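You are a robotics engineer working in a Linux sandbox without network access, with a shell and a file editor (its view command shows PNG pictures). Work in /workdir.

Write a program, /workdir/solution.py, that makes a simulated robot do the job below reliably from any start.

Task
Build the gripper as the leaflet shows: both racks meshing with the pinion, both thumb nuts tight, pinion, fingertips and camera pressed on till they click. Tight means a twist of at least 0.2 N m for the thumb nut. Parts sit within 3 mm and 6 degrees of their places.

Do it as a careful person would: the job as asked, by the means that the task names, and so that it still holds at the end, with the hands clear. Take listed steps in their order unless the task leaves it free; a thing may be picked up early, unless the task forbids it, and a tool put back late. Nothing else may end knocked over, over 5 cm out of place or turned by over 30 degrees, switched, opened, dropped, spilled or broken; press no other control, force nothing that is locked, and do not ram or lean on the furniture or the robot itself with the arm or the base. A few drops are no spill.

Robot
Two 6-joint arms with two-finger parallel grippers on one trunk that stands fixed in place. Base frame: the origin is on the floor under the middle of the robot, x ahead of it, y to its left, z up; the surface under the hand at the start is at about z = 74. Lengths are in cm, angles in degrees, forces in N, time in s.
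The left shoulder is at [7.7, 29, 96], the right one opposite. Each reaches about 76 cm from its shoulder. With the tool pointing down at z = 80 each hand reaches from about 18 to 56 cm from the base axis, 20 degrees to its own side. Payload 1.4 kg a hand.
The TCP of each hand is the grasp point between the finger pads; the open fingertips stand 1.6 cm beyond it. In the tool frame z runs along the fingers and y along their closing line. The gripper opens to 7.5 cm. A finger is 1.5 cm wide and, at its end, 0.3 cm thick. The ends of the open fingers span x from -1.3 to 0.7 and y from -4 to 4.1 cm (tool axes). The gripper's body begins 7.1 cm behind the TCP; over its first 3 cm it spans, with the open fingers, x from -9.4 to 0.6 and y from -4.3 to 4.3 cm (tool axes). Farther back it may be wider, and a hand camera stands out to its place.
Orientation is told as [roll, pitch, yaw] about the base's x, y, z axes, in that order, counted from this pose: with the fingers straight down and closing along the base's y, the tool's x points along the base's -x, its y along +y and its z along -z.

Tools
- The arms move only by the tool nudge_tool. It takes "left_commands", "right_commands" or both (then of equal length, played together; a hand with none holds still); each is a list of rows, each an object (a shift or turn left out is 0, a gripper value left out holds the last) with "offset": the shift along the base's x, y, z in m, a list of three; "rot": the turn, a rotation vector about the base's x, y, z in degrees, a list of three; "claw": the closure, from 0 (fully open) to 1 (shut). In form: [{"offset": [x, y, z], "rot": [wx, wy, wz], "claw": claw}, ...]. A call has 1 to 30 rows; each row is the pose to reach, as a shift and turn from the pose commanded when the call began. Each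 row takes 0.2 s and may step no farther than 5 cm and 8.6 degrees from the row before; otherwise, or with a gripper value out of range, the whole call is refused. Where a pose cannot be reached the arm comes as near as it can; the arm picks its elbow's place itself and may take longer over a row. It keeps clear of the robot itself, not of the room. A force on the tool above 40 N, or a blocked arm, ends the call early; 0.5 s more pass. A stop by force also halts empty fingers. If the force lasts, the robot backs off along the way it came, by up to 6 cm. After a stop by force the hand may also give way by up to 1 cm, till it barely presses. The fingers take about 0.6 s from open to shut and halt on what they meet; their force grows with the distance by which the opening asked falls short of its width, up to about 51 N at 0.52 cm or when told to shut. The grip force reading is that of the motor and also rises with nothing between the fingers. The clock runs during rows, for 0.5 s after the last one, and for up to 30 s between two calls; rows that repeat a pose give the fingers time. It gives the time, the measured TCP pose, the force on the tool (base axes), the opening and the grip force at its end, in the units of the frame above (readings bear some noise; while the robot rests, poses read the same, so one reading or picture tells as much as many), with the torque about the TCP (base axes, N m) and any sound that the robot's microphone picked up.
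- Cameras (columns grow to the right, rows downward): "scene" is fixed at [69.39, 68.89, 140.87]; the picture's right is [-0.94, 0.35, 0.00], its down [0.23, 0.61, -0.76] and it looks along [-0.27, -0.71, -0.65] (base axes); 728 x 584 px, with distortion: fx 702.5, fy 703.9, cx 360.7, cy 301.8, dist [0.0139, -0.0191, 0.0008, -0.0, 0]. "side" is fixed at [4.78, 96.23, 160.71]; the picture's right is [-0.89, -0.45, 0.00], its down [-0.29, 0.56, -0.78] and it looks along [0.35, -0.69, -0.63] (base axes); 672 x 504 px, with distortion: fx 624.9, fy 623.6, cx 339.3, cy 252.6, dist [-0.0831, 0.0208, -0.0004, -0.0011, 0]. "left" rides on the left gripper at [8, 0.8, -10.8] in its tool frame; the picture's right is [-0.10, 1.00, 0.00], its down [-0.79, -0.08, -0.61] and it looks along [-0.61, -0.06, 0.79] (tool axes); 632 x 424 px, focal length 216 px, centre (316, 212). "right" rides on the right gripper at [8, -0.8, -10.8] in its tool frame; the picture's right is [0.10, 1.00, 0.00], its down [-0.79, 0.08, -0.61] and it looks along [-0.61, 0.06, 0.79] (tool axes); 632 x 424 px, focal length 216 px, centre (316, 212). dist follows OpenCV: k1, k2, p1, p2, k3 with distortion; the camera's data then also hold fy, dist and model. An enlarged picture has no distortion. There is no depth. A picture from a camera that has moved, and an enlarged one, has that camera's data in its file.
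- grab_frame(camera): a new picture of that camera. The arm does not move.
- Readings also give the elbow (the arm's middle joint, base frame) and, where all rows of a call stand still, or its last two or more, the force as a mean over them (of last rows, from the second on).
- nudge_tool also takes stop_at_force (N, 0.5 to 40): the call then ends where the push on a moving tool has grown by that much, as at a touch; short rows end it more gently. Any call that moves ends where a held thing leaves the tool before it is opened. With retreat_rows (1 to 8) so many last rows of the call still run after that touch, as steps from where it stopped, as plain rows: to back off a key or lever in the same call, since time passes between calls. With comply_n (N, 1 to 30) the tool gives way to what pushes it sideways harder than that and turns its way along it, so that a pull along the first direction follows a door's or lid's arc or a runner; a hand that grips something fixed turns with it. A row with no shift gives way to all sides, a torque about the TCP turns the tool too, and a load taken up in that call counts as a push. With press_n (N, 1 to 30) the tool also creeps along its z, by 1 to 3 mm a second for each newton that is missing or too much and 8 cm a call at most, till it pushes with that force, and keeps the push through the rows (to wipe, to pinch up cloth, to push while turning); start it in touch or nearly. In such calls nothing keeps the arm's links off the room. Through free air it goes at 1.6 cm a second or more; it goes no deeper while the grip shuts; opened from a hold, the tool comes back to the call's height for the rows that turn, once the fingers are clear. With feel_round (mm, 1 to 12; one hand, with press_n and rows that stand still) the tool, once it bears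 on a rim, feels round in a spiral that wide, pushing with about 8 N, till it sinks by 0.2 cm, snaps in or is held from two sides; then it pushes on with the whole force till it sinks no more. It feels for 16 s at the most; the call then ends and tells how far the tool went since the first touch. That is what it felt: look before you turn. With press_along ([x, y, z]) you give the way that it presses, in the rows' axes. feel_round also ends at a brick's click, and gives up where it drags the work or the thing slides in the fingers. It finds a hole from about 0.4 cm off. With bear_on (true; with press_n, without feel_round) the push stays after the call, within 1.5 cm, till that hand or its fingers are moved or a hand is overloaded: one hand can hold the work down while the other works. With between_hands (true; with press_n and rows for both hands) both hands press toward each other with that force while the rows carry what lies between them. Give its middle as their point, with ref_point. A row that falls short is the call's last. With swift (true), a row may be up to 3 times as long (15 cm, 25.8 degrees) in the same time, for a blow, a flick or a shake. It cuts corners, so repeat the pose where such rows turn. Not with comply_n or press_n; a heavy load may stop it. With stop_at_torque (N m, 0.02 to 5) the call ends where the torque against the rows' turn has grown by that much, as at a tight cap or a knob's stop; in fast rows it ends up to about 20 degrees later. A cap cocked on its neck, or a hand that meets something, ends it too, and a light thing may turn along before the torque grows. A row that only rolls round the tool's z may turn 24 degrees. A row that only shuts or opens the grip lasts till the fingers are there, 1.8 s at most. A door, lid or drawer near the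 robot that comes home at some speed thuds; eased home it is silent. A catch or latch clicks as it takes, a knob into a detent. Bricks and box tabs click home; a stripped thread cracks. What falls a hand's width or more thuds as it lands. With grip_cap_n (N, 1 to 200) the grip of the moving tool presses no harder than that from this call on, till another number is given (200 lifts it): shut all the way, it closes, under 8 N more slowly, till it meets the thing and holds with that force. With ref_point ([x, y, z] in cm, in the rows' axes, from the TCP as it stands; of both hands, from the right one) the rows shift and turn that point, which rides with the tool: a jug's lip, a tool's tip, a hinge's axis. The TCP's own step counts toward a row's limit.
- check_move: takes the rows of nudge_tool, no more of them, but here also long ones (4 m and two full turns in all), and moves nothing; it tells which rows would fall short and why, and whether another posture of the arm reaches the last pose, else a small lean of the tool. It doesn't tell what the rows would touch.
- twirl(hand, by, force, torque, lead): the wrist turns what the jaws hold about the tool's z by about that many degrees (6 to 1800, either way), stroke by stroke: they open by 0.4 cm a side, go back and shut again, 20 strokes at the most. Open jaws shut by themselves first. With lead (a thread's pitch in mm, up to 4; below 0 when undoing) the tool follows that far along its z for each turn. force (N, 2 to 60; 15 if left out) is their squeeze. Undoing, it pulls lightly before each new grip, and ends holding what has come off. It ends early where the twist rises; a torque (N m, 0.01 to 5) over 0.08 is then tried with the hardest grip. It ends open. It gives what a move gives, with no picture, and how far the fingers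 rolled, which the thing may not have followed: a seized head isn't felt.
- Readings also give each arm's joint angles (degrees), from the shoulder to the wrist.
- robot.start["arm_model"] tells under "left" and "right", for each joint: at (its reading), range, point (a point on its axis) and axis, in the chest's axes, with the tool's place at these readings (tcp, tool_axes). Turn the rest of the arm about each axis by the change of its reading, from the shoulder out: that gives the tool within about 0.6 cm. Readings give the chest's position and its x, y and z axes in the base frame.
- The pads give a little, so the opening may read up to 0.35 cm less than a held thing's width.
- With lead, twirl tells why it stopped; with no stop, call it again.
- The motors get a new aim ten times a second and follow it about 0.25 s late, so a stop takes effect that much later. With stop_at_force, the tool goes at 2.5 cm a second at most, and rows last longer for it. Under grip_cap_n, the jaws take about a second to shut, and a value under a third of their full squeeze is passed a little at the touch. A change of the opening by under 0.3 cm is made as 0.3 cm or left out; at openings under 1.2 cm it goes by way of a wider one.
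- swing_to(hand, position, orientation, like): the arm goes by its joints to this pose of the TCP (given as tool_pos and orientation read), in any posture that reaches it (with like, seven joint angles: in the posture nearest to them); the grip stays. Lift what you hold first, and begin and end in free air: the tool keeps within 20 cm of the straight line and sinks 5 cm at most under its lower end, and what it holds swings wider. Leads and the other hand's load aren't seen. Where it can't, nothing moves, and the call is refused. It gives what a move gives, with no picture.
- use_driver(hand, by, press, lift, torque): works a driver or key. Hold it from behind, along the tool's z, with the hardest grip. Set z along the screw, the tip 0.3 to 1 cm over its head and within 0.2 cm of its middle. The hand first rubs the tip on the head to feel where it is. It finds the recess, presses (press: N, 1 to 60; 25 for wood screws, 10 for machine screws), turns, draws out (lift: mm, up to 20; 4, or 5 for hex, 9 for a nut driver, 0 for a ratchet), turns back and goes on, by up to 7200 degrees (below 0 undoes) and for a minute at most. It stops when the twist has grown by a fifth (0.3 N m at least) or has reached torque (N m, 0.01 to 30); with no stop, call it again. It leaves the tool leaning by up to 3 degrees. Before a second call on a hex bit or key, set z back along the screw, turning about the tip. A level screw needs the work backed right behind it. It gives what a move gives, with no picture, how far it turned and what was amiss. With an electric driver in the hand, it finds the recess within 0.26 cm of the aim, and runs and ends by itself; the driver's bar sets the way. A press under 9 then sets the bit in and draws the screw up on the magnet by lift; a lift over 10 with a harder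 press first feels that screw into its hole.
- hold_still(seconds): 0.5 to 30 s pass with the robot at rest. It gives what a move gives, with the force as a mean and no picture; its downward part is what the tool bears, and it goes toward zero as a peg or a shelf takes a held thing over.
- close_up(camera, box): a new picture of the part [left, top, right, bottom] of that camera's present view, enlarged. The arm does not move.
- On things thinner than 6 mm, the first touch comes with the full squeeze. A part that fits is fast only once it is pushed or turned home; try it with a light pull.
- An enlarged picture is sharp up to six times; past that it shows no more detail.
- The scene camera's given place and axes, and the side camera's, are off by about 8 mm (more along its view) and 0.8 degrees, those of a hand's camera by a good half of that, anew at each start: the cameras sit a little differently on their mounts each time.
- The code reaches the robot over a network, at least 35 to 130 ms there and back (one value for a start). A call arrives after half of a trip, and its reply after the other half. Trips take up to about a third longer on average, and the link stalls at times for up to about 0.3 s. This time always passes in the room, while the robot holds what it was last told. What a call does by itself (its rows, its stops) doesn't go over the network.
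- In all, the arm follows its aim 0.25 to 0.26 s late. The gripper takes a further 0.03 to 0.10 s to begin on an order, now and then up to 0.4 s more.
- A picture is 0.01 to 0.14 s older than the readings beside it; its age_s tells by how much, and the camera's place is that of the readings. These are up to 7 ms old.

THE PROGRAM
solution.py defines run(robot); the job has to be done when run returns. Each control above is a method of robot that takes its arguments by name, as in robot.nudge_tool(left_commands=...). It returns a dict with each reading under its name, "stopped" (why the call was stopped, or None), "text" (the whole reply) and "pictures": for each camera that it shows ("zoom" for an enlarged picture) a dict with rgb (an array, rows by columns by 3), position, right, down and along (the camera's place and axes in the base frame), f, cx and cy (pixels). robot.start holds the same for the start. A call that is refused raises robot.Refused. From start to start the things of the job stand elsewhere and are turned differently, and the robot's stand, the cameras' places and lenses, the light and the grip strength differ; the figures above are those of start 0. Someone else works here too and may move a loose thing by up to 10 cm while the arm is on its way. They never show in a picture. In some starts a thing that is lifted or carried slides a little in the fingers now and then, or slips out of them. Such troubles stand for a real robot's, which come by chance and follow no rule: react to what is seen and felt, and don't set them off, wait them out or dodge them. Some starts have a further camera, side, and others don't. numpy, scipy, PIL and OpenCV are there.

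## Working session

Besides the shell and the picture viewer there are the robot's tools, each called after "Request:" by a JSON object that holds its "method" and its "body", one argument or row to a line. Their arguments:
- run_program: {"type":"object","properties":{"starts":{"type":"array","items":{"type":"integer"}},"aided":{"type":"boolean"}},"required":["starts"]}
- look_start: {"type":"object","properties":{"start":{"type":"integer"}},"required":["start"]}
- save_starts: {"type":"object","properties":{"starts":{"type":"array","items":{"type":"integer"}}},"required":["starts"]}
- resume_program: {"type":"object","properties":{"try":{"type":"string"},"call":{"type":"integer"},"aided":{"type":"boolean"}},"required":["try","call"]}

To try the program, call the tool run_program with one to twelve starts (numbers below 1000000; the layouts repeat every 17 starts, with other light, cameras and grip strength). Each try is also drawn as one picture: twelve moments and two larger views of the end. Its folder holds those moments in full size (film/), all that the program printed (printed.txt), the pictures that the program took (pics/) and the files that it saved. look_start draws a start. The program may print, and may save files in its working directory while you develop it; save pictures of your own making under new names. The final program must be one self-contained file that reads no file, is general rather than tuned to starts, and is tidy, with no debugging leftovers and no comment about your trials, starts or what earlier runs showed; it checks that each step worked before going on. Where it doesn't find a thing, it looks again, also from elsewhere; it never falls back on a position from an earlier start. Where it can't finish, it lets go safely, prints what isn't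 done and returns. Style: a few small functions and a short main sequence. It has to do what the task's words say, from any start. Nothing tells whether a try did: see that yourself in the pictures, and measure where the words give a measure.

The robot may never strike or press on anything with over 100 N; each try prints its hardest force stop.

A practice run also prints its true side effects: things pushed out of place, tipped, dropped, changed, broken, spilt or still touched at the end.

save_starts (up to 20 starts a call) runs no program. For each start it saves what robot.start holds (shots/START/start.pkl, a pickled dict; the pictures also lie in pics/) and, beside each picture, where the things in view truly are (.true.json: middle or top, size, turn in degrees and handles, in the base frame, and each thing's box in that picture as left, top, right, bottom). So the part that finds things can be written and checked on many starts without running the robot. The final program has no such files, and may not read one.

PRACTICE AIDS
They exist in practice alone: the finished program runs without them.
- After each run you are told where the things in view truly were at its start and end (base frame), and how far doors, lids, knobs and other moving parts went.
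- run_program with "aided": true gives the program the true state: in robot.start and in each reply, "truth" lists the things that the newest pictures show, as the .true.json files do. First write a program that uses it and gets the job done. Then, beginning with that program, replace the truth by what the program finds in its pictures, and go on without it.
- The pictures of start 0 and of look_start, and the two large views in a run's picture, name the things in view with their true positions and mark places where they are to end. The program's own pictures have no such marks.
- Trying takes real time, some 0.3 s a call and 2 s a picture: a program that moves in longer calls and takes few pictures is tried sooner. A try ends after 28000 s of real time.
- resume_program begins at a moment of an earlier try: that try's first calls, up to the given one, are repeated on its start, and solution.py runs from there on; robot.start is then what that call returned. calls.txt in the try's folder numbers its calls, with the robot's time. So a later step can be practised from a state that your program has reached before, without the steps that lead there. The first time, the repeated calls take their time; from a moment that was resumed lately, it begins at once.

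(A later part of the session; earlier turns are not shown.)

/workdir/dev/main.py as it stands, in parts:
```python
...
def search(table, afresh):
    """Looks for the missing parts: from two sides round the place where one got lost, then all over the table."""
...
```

```bash
cd /workdir && cat src/d_world.py; grep -n -E "TROUBLE|DROP|FOUND|==" runs/045_start68/log.txt | cut -c1-260 | head -70
```

```text
# ---------------------------------------------------------------- what stands on the table

CELL = 0.5
GRID = np.stack(np.meshgrid(np.arange(0, 100, CELL), np.arange(-80, 80, CELL), [TABLE], indexing="ij"), -1)[:, :, 0]
POSTS = np.array([[-7, 0, 12], [6, 30, 8], [6, -30, 8]])  # the robot's mast and its arms' bases: x, y and radius


def leeway(arm, q, points):
    """How far these points of the hand keep from where the robot, going by its motors, would stop the arm."""
    points = apply(arm.chain(q)[0], points)
    return min(off_board(points).min() - 2.1, (cdist(points[:, :2], POSTS[:, :2]) - POSTS[:, 2]).min())


def bulk(arm, q):
    """Points that stand for the hand and the arm, each with how thick it is there."""
    T, _, joints = arm.chain(q + arm.bias)
    hand, limbs = apply(T, hand_points(arm.gap)[0][::4]), np.linspace(joints[1:3], joints[2:4], 7).reshape(-1, 3)
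    return np.vstack([hand, limbs]), np.r_[np.full(len(hand), 0.5), np.full(len(limbs), 4.5)]


def apart(one, other):
    return (cdist(one[0], other[0]) - one[1][:, None] - other[1]).min()


class Thing:
    """A part or a stand with its pose; a held part has its pose in the tool frame, and the width that is held."""

    def __init__(self, name, T, shape=None, width=None):
        self.name, self.T, self.shape, self.width = name, T, shape or SHAPES[name], width

    @property
    def middle(self):
        return apply(self.T, self.shape.middle)

    @property
    def top(self):
        return apply(self.T, self.shape.vertices)[:, 2].max()


class Table:
    """The loose parts, the body with the parts built in so far, and whatever else is in the way."""

    def __init__(self, arms):
        self.arms, self.loose, self.stands, self.tours = arms, [], [], 0
        self.lost, self.trying, self.shunned = None, None, []  # a lost part's last place; (arm, tool pose) tried and failed
        self.body, self.built, self.helper = None, [("body", np.eye(4))], None
        self.free_twists = [0.12]  # what the wrist reads while a nut turns freely
        self.mat, self.heights = np.ones(GRID.shape[:2], np.uint8), np.zeros(GRID.shape[:2])

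    def things(self, but=None):
        built = [Thing(name, self.body @ at) for name, at in self.built] if self.body is not None else []
        return [thing for thing in self.loose + self.stands + built if thing is not but]

    def add(self, thing):
        thing.T = raised(thing.T, max(TABLE - apply(thing.T, thing.shape.vertices)[:, 2].min(), 0))
        self.loose.append(thing)
        if thing.name in STANDS and thing.T[2, 2] > 0.9 and thing.T[2, 3] > TABLE + 0.7:
            self.stands.append(Thing("stand", thing.T, STANDS[thing.name][1]))

    def blockers(self, point, but=None):
        """The things that may hide something near the point."""
        return [(thing.shape, thing.T, 0.1) for thing in self.things(but)
                if np.linalg.norm(thing.middle - point) < 16 and thing not in self.stands]

    def assembly(self):
        return [(SHAPES[name], at) for name, at in self.built]

    def seat(self):
        """Where the next part of the leaflet goes, in the base frame."""
        name, parent, at = STEPS[len(self.built) - 1]
        if name == "rack":
            at = at @ pose(PITCH_RADIUS * rotvec(self.built[2][1])[2] * X)
        return self.body @ self.built[parent][1] @ at

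    def mate(self):
        """Which of the built-in parts the next one has to suit."""
        name, parent, _ = STEPS[len(self.built) - 1]
        return 2 if name == "rack" else parent

    def cell(self, points):
        index = np.round((points[..., :2] - GRID[0, 0, :2]) / CELL).astype(int).clip(0, np.array(self.mat.shape) - 1)
        return index[..., 0], index[..., 1]

    def votes(self, pictures, things=()):
        """For each cell, the share of the pictures that show neither the mat there nor one of these things."""
        seen, taken = 0.05, 0.0
        for picture in pictures:
            known = picture.silhouette([*picture.blockers, *((thing.shape, thing.T) for thing in things)])
            clear = 1 - cv2.dilate(known, np.ones((9, 9)))
            weight = (np.linalg.norm(GRID - picture.camera[:3, 3], axis=-1) / 35).clip(1) ** -4
            seen += weight * picture.on_grid(clear, GRID + 0.8 * Z)
            taken += weight * picture.on_grid(clear & cv2.dilate(1 - picture.mat(), np.ones((3, 3))), GRID + 0.8 * Z)
        return taken / seen, seen > 0.1

    def chart(self, pictures):
        """Maps the mat; what stands beyond it, like the leaflet, is taken to rise steeply from its edge."""
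        share, seen = self.votes(pictures)
        near, sure = (cv2.morphologyEx(((share > least) | ~seen).astype(np.uint8), cv2.MORPH_OPEN, np.ones((21, 21)))
                      for least in (0.25, 0.5))
        self.mat = 1 - cv2.dilate(near, np.ones((5, 5)))
        self.heights = (2.5 * CELL * cv2.distanceTransform(sure, cv2.DIST_L2, 3)).clip(0, 25) * (GRID[..., 0] > 48)

    def clearance(self, points, room, things):
        """How much more than the room they need the points keep from the table and from these things."""
        least = (points[:, 2] - room - TABLE - self.heights[self.cell(points)]).min() + 0.1
        for thing in things:
            near = np.linalg.norm(points - thing.middle, axis=1) < thing.shape.radius + 3
            if near.any():
                least = min(least, (thing.shape.distance(apply(inv(thing.T), points[near])) - room[near]).min())
        return least

    def other(self, arm):
        return self.arms[arm is self.arms[0]]

    def route(self, arm, T):
        """The joints' path to pose T, in an arc just high enough to clear everything; and its room to spare."""
        points, room = hand_points(max(arm.gap, arm.opening))
        if arm.held:
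            load = apply(arm.held.T, arm.held.shape.cloud())
            points, room = np.vstack([points, load]), np.r_[room, np.zeros(len(load))]
        things, goal, other, ways = self.things(), arm.solve(T), bulk(self.other(arm), self.other(arm).q), []

        def spare(q):
            return np.array([self.clearance(apply(arm.tool(q), points), room, things) - 2.2,
                             leeway(arm, q, points) - 1.5, apart(bulk(arm, q), other) - 4.5])
        first, last = ((spare(q) - 0.3).clip(max=0) for q in (arm.q, goal))
        excused = first, np.minimum(first, last) * [0, 1, 1], last
        for height in min(arm.tool()[2, 3], T[2, 3]) + np.array([0, 2, 4, 7, 10, 14, 18, 22]):
            corners = [arm.q, arm.lifted(arm.q, height), arm.lifted(goal, height), goal]
            path = [(a + (b - a) * s, less) for a, b, less in zip(corners, corners[1:], excused) if np.any(a != b)
                    for s in np.linspace(0, 1, int((np.abs(b - a) * [1.5, 1.5, 1, 1, 1, 0.6]).max() / (4.5 * DEG)) + 2)[1:]]
            ways.append(([q for q, _ in path] or [goal], min(((spare(q) - less).min() for q, less in path), default=1)))
            if ways[-1][1] > 0:
                break
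        return max(ways, key=lambda way: way[1])

    def travel(self, arm, T):
        path, spare = self.route(arm, T)
        log("travel", arm.side, spare) if spare <= 0 else None  # dev
        arm.follow(path)
        if arm.adrift:
            arm.anchor()

    def make_way(self, worker=None):
        """Sends every arm but the worker to its own side, clear of the work."""
        order, self.helper = sorted(self.arms, key=lambda arm: arm is not self.helper), None
        for arm in order:
            side = 1 if arm.side == "left" else -1
            away = tool_pose([20, side * 54, TABLE + 24], side * 60, 10)
            if arm is not worker and np.linalg.norm(arm.tool()[:3, 3] - away[:3, 3]) > 8:
                try:
                    self.travel(arm, away)
                except Trouble:
                    if arm.tool()[2, 3] < TABLE + 18 or arm.held:
                        raise
                    arm.swing(arm.chain(arm.solve(away))[0], arm.solve(away))
38:== body left 2 w 5.8 at [50. 14. 78.] lean 0 0
45:== body right 1 w 5.8 at [39.  3. 78.] lean 0 0
53:== servo left 2 w 2.0 at [30. 26. 76.] lean -2 0
58:DROP (1, 'servo') from [36.6 12.7 81.7] call 152 t 370.1
59:TROUBLE let go on purpose call 154 t 372.1
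61:FOUND ('servo', [40.8, 3.7, 75.7], [-0.25, -0.0, -0.97]) TRUTH [('servo', [40.3, 4.8, 75.9], 166, [73.1, 78.7])] call 170 t 412.2
62:== servo left 3 w 2.0 at [41.  4. 76.] lean 45 -44
69:== servo right 2 w 2.0 at [44.  6. 76.] lean 36 -40
76:== servo right 1 w 2.0 at [ 33. -39.  76.] lean 0 0
240:TROUBLE the servo does not go home call 400 t 642.9
244:FOUND ('servo', [33.3, -38.8, 75.9], [0.0, -0.01, 1.0]) TRUTH [('servo', [34.6, -37.5, 76.2], 0, [74.0, 78.4])] call 417 t 682.7
245:== servo right 1 w 2.0 at [ 33. -39.  76.] lean 30 30
412:TROUBLE the servo does not go home call 650 t 850.1
416:FOUND ('servo', [33.1, -39.0, 75.9], [0.01, 0.0, 1.0]) TRUTH [('servo', [34.5, -37.5, 76.2], 0, [74.0, 78.4])] call 681 t 916.9
417:== servo right 1 w 2.0 at [ 33. -39.  76.] lean -20 -20
609:TROUBLE the servo does not go home call 895 t 1066.8
614:FOUND ('servo', [33.4, -38.9, 75.6], [-0.0, -0.0, 1.0]) TRUTH [('servo', [34.7, -37.5, 76.2], 0, [74.0, 78.4])] call 928 t 1140.1
615:== servo right 2 w 2.0 at [ 33. -39.  76.] lean 0 0
622:== servo left 1 w 2.0 at [ 50. -15.  76.] lean 50 50
852:TROUBLE the servo does not go home call 1200 t 1351.8
857:FOUND ('servo', [30.6, -12.0, 75.9], [0.01, -0.0, 1.0]) TRUTH [('servo', [30.7, -10.9, 76.2], 0, [74.0, 78.4])] call 1237 t 1440.2
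858:== servo right 2 w 2.0 at [ 31. -12.  76.] lean 0 0
865:== servo right 1 w 2.0 at [ 38. -42.  76.] lean 40 40
1037:TROUBLE the servo does not go home call 1511 t 1678.2
1041:FOUND ('servo', [33.5, -39.2, 75.8], [0.01, 0.0, 1.0]) TRUTH [('servo', [34.8, -37.6, 76.2], 0, [74.0, 78.4])] call 1542 t 1746.1
1042:== servo right 1 w 2.0 at [ 33. -39.  76.] lean -29 -30
1253:TROUBLE the servo does not go home call 1786 t 1914.5
```

```bash
cd /workdir && sed -n 1,135p runs/045_start68/log.txt | cut -c1-220; ls runs/045_start68 | head -30
```

```text
calibrate right 0.84 [-0.6 9.1 6.1 1.6 -1.6 -2.2]
calibrate right 0.87 [5.6 2.2 3.3 1.4 -0.6 -0.1]
calibrate right 0.88 [-0.1 3.1 2.7 0.0 -0.2 -0.0]
calibrate right 0.82 [2.2 -1.4 -0.1 -0.1 0.5 -0.5]
calibrate right 0.86 [0.4 1.1 1.4 0.1 0.3 -0.5]
calibrate right 0.87 [-2.1 1.2 -0.2 0.6 0.2 0.0]
calibrate right 0.87 [0.7 1.9 0.1 0.2 0.2 -0.2]
calibrate right 0.86 [-0.7 -0.0 -0.3 -0.1 0.4 -0.1]
calibrate left 0.87 [3.2 18.0 -11.7 0.5 3.5 2.9]
calibrate left 0.87 [-1.1 -3.4 3.3 0.4 0.4 -0.2]
calibrate left 0.88 [-0.4 1.1 -1.4 -0.0 0.4 0.0]
calibrate left 0.85 [0.7 -0.1 1.8 -0.2 -0.2 0.2]
calibrate left 0.86 [-2.2 -0.5 -0.6 -0.2 0.3 0.0]
calibrate left 0.88 [-0.9 -1.1 0.1 0.8 0.1 -0.1]
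calibrate left 0.86 [0.2 -1.2 1.5 -0.1 -0.1 -0.1]
calibrate left 0.84 [-0.9 -1.8 -0.8 -0.4 0.4 -0.1]
identify [ 46.8 -32.8  74.8] 3.03 [('tip', 6.0), ('tip', 6.0)]
identify [ 72.5 -39.5  74.8] 3.0 [('rack', 2.1), ('cover', 1.2)]
identify [ 72.5 -39.5  74.8] 3.0 [('rack', 1.8), ('rack', 1.1)]
identify [ 44.1 -19.4  74.8] 3.68 [('finger', 14.6), ('finger', 14.6)]
identify [ 37.  -15.7  74.8] 3.19 [('tip', 5.9), ('tip', 5.9)]
identify [63.  -8.9 74.8] 3.09 [('nut', 5.3), ('finger', 4.2)]
identify [56.9 -7.4 74.8] 4.52 [('finger', 11.7), ('finger', 11.7)]
identify [31.9 -0.8 74.8] 3.07 [('pinion', 5.1), ('pinion', 5.1)]
identify [34.3  9.1 74.8] 2.93 [('nut', 5.3)]
identify [62.9  6.  74.8] 5.49 [('rack', 13.1), ('rack', 13.1)]
identify [61.1  9.1 74.8] 2.14 [('rack', 2.6), ('rack', 2.2)]
identify [61.1  9.1 74.8] 2.14 [('finger', 0.1)]
identify [50.6 12.7 74.8] 8.88 [('body', 22.7), ('body', 22.7)]
identify [49.5  8.4 74.8] 2.58 [('body', 2.5), ('finger', 0.3)]
identify [49.5  8.4 74.8] 2.58 [('body', 2.3), ('camera', 0.6)]
identify [39.2 19.7 74.8] 3.03 [('camera', 6.9), ('camera', 6.8)]
identify [45.2 22.4 74.8] 3.2 [('bearing', 6.9), ('nut', 2.0)]
identify [63.8 21.5 74.8] 2.44 [('spacer', 3.7)]
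identify [49.6 27.4 74.8] 2.21 [('spacer', 3.4)]
identify [29.6 26.3 74.8] 4.08 [('servo', 14.5), ('servo', 14.5)]
identify [40.4 36.8 74.8] 5.39 [('rack', 14.1), ('rack', 14.1)]
== body left 2 w 5.8 at [50. 14. 78.] lean 0 0
pick 0.66 47.86 [1.0 2.1 -1.6 -0.0 -0.1 0.5]
pick 0.67 47.81 [-0.4 -0.2 -0.2 -0.1 0.0 0.0]
settled [1.4 -0.1 0.2 -0.1 -0.3 0.0]
held 0 0.71 0.71 [-0.4 -0.1 0.2 -0.2 -0.2 0.1] gap -0.01
held 0 0.72 0.72 [-0.0 0.1 -0.2 -0.1 -0.3 0.1] gap -0.01
put [-7.0 4.6 5.1 0.5 1.6 0.2]
== body right 1 w 5.8 at [39.  3. 78.] lean 0 0
pick 0.41 20.72 [1.7 5.3 5.5 -0.1 0.1 0.0]
pick 0.4 17.73 [-1.9 0.1 1.4 -0.3 0.2 0.6]
settled [1.4 0.0 -0.5 -0.1 -0.1 -0.2]
held 0 0.62 0.62 [6.5 0.2 -1.9 -0.0 7.1 -0.1] gap -0.01
held 0 0.69 0.69 [0.1 -0.0 -0.1 -0.1 0.1 0.0] gap -0.01
put [-7.0 -1.3 -2.2 -0.2 1.2 0.0]
STEP 1 call 139 t 342.2 cpu 52
== servo left 2 w 2.0 at [30. 26. 76.] lean -2 0
pick 0.64 12.09 [1.4 -0.9 -3.3 -0.5 -0.1 -0.2]
pick 0.67 11.82 [0.1 -0.5 -0.4 -0.6 0.1 0.2]
settled [1.2 0.5 -0.4 -0.2 -0.4 0.1]
held 0 0.68 0.68 [0.2 -0.1 -1.3 0.1 -0.4 0.5] gap -0.09
DROP (1, 'servo') from [36.6 12.7 81.7] call 152 t 370.1
TROUBLE let go on purpose call 154 t 372.1
identify [41.1  4.  74.8] 4.53 [('servo', 8.6), ('servo', 6.2)]
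FOUND ('servo', [40.8, 3.7, 75.7], [-0.25, -0.0, -0.97]) TRUTH [('servo', [40.3, 4.8, 75.9], 166, [73.1, 78.7])] call 170 t 412.2
== servo left 3 w 2.0 at [41.  4. 76.] lean 45 -44
pick 0.72 9.51 [2.6 -4.4 -3.0 -0.4 0.1 0.1]
pick 0.63 6.8 [-0.9 -0.8 -0.4 0.0 0.3 -1.7]
settled [0.9 -0.8 -0.9 0.1 0.2 0.0]
held 0 0.51 0.51 [-0.3 -0.4 0.6 1.1 0.8 1.3] gap -0.07
held 0 0.63 0.63 [-0.5 -0.0 0.6 -0.7 0.7 -0.2] gap -0.07
put [-1.9 -1.0 -2.6 -0.0 0.5 -0.1]
== servo right 2 w 2.0 at [44.  6. 76.] lean 36 -40
pick 0.71 13.48 [2.2 1.1 -0.1 -0.0 0.1 -0.5]
pick 0.64 12.62 [-0.4 1.0 -0.4 -0.3 0.1 -0.0]
settled [1.1 0.6 -0.2 0.3 -0.1 -0.2]
held 0 0.8 0.8 [0.1 0.3 0.1 -0.2 0.6 -0.2] gap -0.1
held 0 0.74 0.74 [-0.1 -0.0 0.2 -0.0 0.1 -0.0] gap -0.1
put [-0.5 0.6 -3.4 0.4 0.0 0.0]
== servo right 1 w 2.0 at [ 33. -39.  76.] lean 0 0
pick 0.64 11.77 [3.1 -2.1 -3.2 -0.2 0.1 0.1]
pick 0.65 11.56 [-0.5 0.6 -0.4 -0.0 0.1 -0.1]
settled [1.8 -0.1 1.7 -0.3 -0.5 -0.0]
held 0 0.61 0.61 [0.1 0.2 0.3 0.1 0.1 0.3] gap -0.09
held 0 0.66 0.66 [-0.0 -0.0 -0.0 -0.1 -0.2 -0.0] gap -0.09
body 0.64 [0.0 0.4 -1.5 -0.3 -0.2 -0.1]
helper 285 70 12 -5.26 -5.42
body 0.62 [-0.1 0.0 -0.1 0.0 0.3 -0.0]
side 0.8 [5.0 -1.3 2.3 0.0 -0.2 0.5]
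held 1 0.69 0.69 [0.6 -0.1 -1.8 0.2 -0.3 0.3] gap -0.09
line_up 0 beside 1.53 tilt 3.65 gap 2.38
body 0.66 [-0.4 0.5 -0.2 0.0 0.1 0.1]
side 0.79 [5.1 -1.7 2.3 0.0 -0.3 0.4]
held 1 0.68 0.68 [-0.0 -0.0 -0.1 0.1 -0.1 0.1] gap -0.09
line_up 1 beside 0.25 tilt 1.17 gap 0.43
body 0.67 [-0.0 -0.5 0.2 0.0 0.0 -0.1]
side 0.79 [4.9 -1.2 1.9 0.0 -0.3 0.5]
held 1 0.67 0.67 [0.1 -0.0 -0.1 0.1 0.1 -0.1] gap -0.09
line_up 2 beside 0.08 tilt 0.89 gap 0.42
body 0.66 [0.1 -0.2 -0.2 -0.0 -0.0 -0.0]
side 0.78 [4.5 -0.9 1.9 0.0 -0.2 0.5]
held 1 0.67 0.67 [-0.0 -0.0 -0.0 0.0 -0.0 -0.1] gap -0.09
line_up 3 beside 0.06 tilt 0.97 gap 0.43
body 0.64 [-0.1 -0.2 -0.0 -0.0 0.0 -0.1]
side 0.78 [4.1 -0.6 1.5 0.1 -0.3 0.5]
held 1 0.68 0.68 [0.0 0.0 0.1 -0.0 0.1 0.0] gap -0.09
line_up 4 beside 0.03 tilt 0.84 gap 0.4
body 0.67 [-0.5 -0.3 -0.5 0.0 0.1 0.0]
side 0.76 [4.4 -0.2 1.8 0.1 -0.4 0.5]
held 1 0.63 0.63 [-0.0 0.0 0.1 -0.0 0.1 -0.1] gap -0.09
sink [0.7 -0.2 27.0 0.1 0.9 0.1]
press 5 [-0.  0. -0.] [-4.1, 0.1, 7.0] 
body 0.65 [0.6 -0.0 0.1 0.1 -0.1 -0.0]
side 0.77 [3.6 -0.1 1.5 0.1 -0.3 0.5]
held 1 0.62 0.62 [-0.0 0.0 0.1 -0.0 0.0 -0.0] gap -0.09
sink [0.7 -0.3 27.0 0.0 0.9 0.1]
press 8 [-0.  0. -0.] [-0.4, 0.1, 8.7] 
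body 0.67 [-0.5 0.3 -0.1 -0.1 0.0 0.0]
side 0.78 [3.8 -0.4 1.4 0.1 -0.3 0.4]
held 1 0.62 0.62 [-0.0 -0.1 0.0 0.1 -0.0 0.0] gap -0.09
sink [0.7 -0.3 27.0 -0.1 0.9 0.0]
line_up 0 beside 0.05 tilt 1.04 gap 0.05
body 0.65 [0.4 0.2 0.7 0.1 -0.1 0.0]
side 0.78 [3.3 -0.5 0.6 0.1 -0.2 0.4]
held 1 0.67 0.67 [-0.1 0.1 -0.2 -0.1 -0.2 -0.0] gap -0.09
line_up 1 beside 0.05 tilt 0.87 gap 0.21
body 0.67 [-0.4 0.2 -0.2 -0.1 0.0 0.0]
side 0.79 [3.6 -0.6 0.7 0.1 -0.2 0.4]
held 1 0.67 0.67 [-0.0 -0.0 -0.1 0.0 -0.1 -0.0] gap -0.09
line_up 2 beside 0.03 tilt 0.85 gap 0.22
body 0.65 [0.2 -0.3 -0.8 0.0 0.1 -0.1]
side 0.78 [3.3 -0.4 1.3 0.1 -0.3 0.5]
held 1 0.64 0.64 [0.1 0.1 0.3 -0.1 0.4 0.0] gap -0.09
sink [0.6 0.1 26.9 0.3 1.0 0.1]
press 5 [-0. -0. -0.] [-2.1, 0.0, 7.4] 
body 0.66 [0.2 0.0 0.4 0.0 -0.0 -0.0]
side 0.79 [3.0 -0.5 0.9 0.1 -0.3 0.5]
held 1 0.63 0.63 [0.0 -0.0 -0.1 0.0 -0.0 0.0] gap -0.09
sink [0.6 0.0 27.0 0.2 1.0 0.1]
1begin_139.pkl
calls.txt
film
film.png
log.txt
pics
printed.txt
replies.txt
solution.py
start.pkl
```

```bash
cd /workdir && cat dev/seen.py | head -60; ls runs/045_start68/pics | wc -l; ls runs/045_start68/pics | sed -n 60,140p | tr '\n' ' '; sed -n 100,140p runs/045_start68/calls.txt | cut -c1-150
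```

```text
from hook import *
from main import *
from plot import grid
def entries(pat='042_*'): return [e for f in sorted(glob.glob(f'/workdir/data/seen_{pat}.pkl')) for e in pickle.load(open(f,'rb'))]
def pic(e):
    d=json.load(open(e['file'][:-3]+'json'));d['rgb']=cv2.imread(e['file'])[...,::-1].copy()
    p=Picture(d,e['camera']);p.blockers=[(jaws_shape(e['gap']),e['tool'],.04)];return p
def blk(e): return [(SHAPES[n],T,m) for n,T,m in e['blockers'] if n]
def tile(e,T,text='',w=280,crop=None):
    p=pic(e);im=draw(p,[(SHAPES[e['name']],T)],gamma=.5)
    uv=p.pixels(apply(e['T'],SHAPES[e['name']].vertices));c=(uv.min(0)+uv.max(0))/2;h=np.ptp(uv,axis=0).max()*.85
    im=cv2.warpAffine(im,np.array([[-1,0,c[0]+h],[0,-1,c[1]+h]])*w/2/h,(w,w),flags=cv2.INTER_AREA)
    cv2.putText(im,text,(3,14),0,.42,(255,255,255),1,cv2.LINE_AA);return im
1852
073_zoom.png 078_zoom.json 078_zoom.png 081_zoom.json 081_zoom.png 083_zoom.json 083_zoom.png 086_zoom.json 086_zoom.png 088_zoom.json 088_zoom.png 091_zoom.json 091_zoom.png 093_zoom.json 093_zoom.png 095_zoom.json 095_zoom.png 098_zoom.json 098_zoom.png 1002_zoom.json 1002_zoom.png 1004_zoom.json 1004_zoom.png 100_zoom.json 100_zoom.png 1013_zoom.json 1013_zoom.png 1016_zoom.json 1016_zoom.png 1017_zoom.json 1017_zoom.png 1021_zoom.json 1021_zoom.png 1022_zoom.json 1022_zoom.png 1023_zoom.json 1023_zoom.png 1025_zoom.json 1025_zoom.png 1026_zoom.json 1026_zoom.png 1027_zoom.json 1027_zoom.png 102_zoom.json 102_zoom.png 1030_zoom.json 1030_zoom.png 1031_zoom.json 1031_zoom.png 1032_zoom.json 1032_zoom.png 1037_zoom.json 1037_zoom.png 1038_zoom.json 1038_zoom.png 1039_zoom.json 1039_zoom.png 1041_zoom.json 1041_zoom.png 1042_zoom.json 1042_zoom.png 1043_zoom.json 1043_zoom.png 1046_zoom.json 1046_zoom.png 1047_zoom.json 1047_zoom.png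 1048_zoom.json 1048_zoom.png 1051_zoom.json 1051_zoom.png 1052_zoom.json 1052_zoom.png 1053_zoom.json 1053_zoom.png 1056_zoom.json 1056_zoom.png 1057_zoom.json 1057_zoom.png 1058_zoom.json 1058_zoom.png 100 248.0 s close_up
101 253.9 s nudge_tool
102 253.9 s close_up
103 258.0 s nudge_tool
104 258.1 s close_up
105 262.5 s nudge_tool
106 262.6 s close_up
107 266.8 s nudge_tool
108 266.8 s close_up
109 278.0 s nudge_tool
110 278.1 s close_up
111 280.5 s nudge_tool
112 280.6 s close_up
113 284.7 s nudge_tool
114 286.2 s nudge_tool
115 288.0 s nudge_tool
116 288.1 s close_up
117 295.0 s nudge_tool
118 296.1 s nudge_tool
119 296.2 s close_up
120 298.4 s nudge_tool
121 299.4 s nudge_tool
122 302.0 s nudge_tool
123 308.8 s nudge_tool
124 310.8 s nudge_tool
125 317.5 s nudge_tool
126 319.8 s nudge_tool
127 319.9 s close_up
128 322.0 s nudge_tool
129 322.1 s close_up
130 326.0 s nudge_tool
131 327.4 s nudge_tool
132 328.9 s nudge_tool
133 330.7 s nudge_tool
134 330.7 s close_up
135 336.3 s nudge_tool
136 336.4 s close_up
137 338.6 s nudge_tool
138 339.6 s nudge_tool
139 342.2 s nudge_tool
140 348.2 s nudge_tool
```

View /workdir/runs/045_start68/film.png

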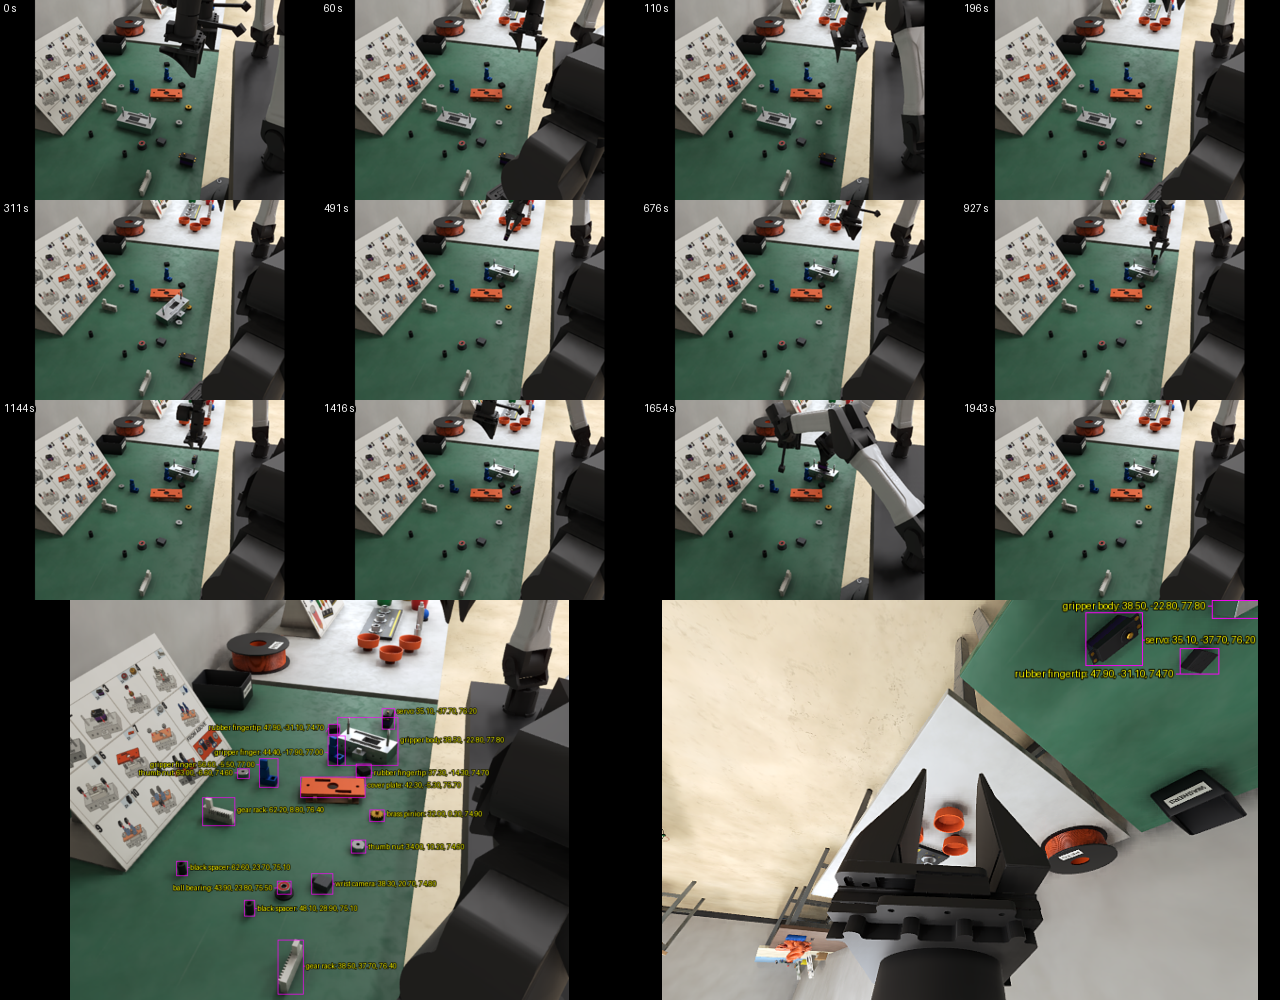

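```bash
cd /workdir/runs/045_start68 && python3 - <<'E'
import cv2,glob,numpy as np,re
fs=sorted(glob.glob('pics/*_zoom.png'),key=lambda f:int(re.search(r'(\d+)_',f).group(1)))
ids=[int(re.search(r'(\d+)_',f).group(1)) for f in fs]
print([i for i in ids if 105<i<270])
sel=[116,119,127,129,134,136,161,164,167,170]
sel=[i for i in ids if 110<i<260][:24]
tiles=[]
for i in sel:
    im=cv2.imread(f'pics/{i:03d}_zoom.png');im=(255*(im/255)**.6).astype(np.uint8)[::-1,::-1]
    s=min(300/im.shape[1],240/im.shape[0]);im=cv2.resize(im,None,fx=s,fy=s,interpolation=cv2.INTER_AREA)
    t=np.zeros((240,300,3),np.uint8);t[:im.shape[0],:im.shape[1]]=im;cv2.putText(t,str(i),(3,15),0,.5,(0,255,255),1);tiles.append(t)
while len(tiles)%6: tiles.append(tiles[0]*0)
cv2.imwrite('/workdir/dev/m.png',np.vstack([np.hstack(tiles[k:k+6]) for k in range(0,len(tiles),6)]))
E
```

```text
[107, 110, 115, 121, 123, 126, 128, 130, 133, 135, 138, 140, 144, 148, 157, 159, 165, 167, 174, 176, 181, 205, 210, 212, 219, 222, 230, 232, 239, 243, 249, 251, 261, 264, 265, 268, 269]
```

View /workdir/dev/m.png

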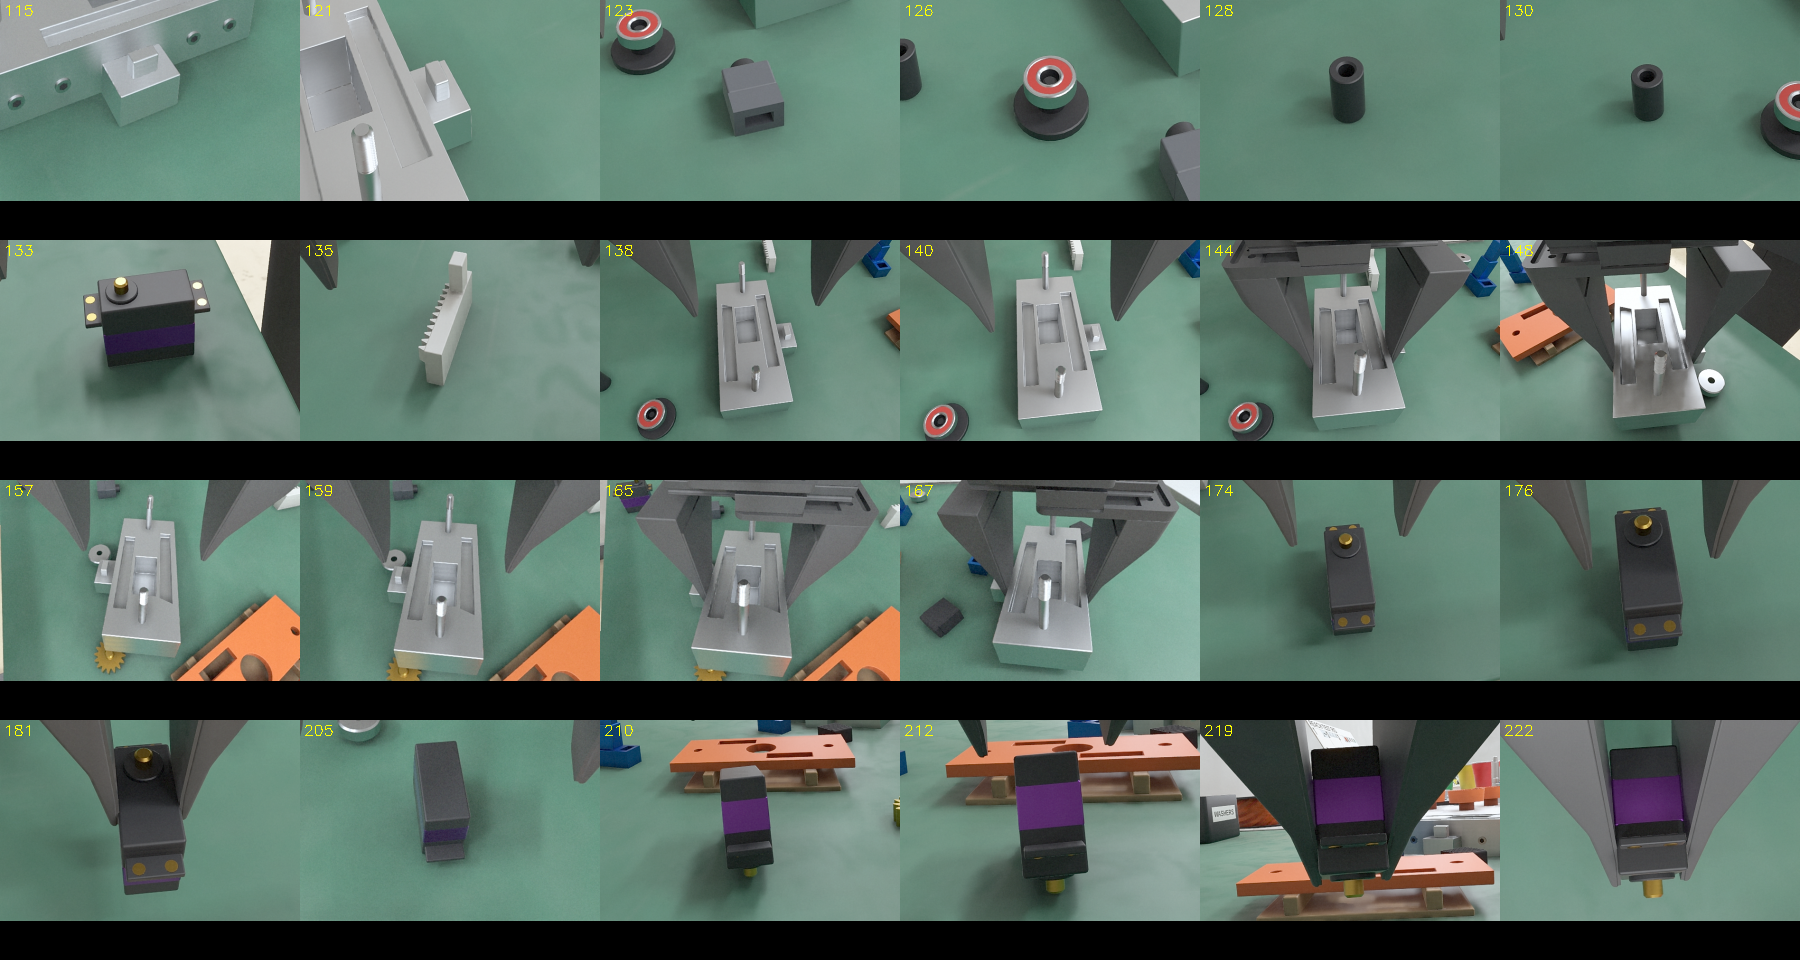

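```bash
cd /workdir/runs/045_start68 && python3 - <<'E'
import cv2,glob,numpy as np,re
fs=sorted(glob.glob('pics/*_zoom.png'),key=lambda f:int(re.search(r'(\d+)_',f).group(1)))
ids=[int(re.search(r'(\d+)_',f).group(1)) for f in fs]
sel=[i for i in ids if 228<i<330]
print(sel)
sel=sel[:6]+sel[-9:-3]
tiles=[]
for i in sel:
    im=cv2.imread(f'pics/{i:03d}_zoom.png');im=(255*(im/255)**.6).astype(np.uint8)[::-1,::-1]
    s=min(450/im.shape[1],300/im.shape[0]);im=cv2.resize(im,None,fx=s,fy=s,interpolation=cv2.INTER_AREA)
    t=np.zeros((300,450,3),np.uint8);t[:im.shape[0],:im.shape[1]]=im;cv2.putText(t,str(i),(3,15),0,.5,(0,255,255),1);tiles.append(t)
while len(tiles)%3: tiles.append(tiles[0]*0)
cv2.imwrite('/workdir/dev/m.png',np.vstack([np.hstack(tiles[k:k+3]) for k in range(0,len(tiles),3)]))
E
```

```text
[230, 232, 239, 243, 249, 251, 261, 264, 265, 268, 269, 270, 272, 273, 274, 278, 279, 280, 283, 284, 285, 291, 292, 293, 295, 296, 297, 300, 301, 302, 305, 306, 307, 309, 310, 311, 313, 314, 315, 317, 318, 319, 322, 323, 324, 328, 329]
```

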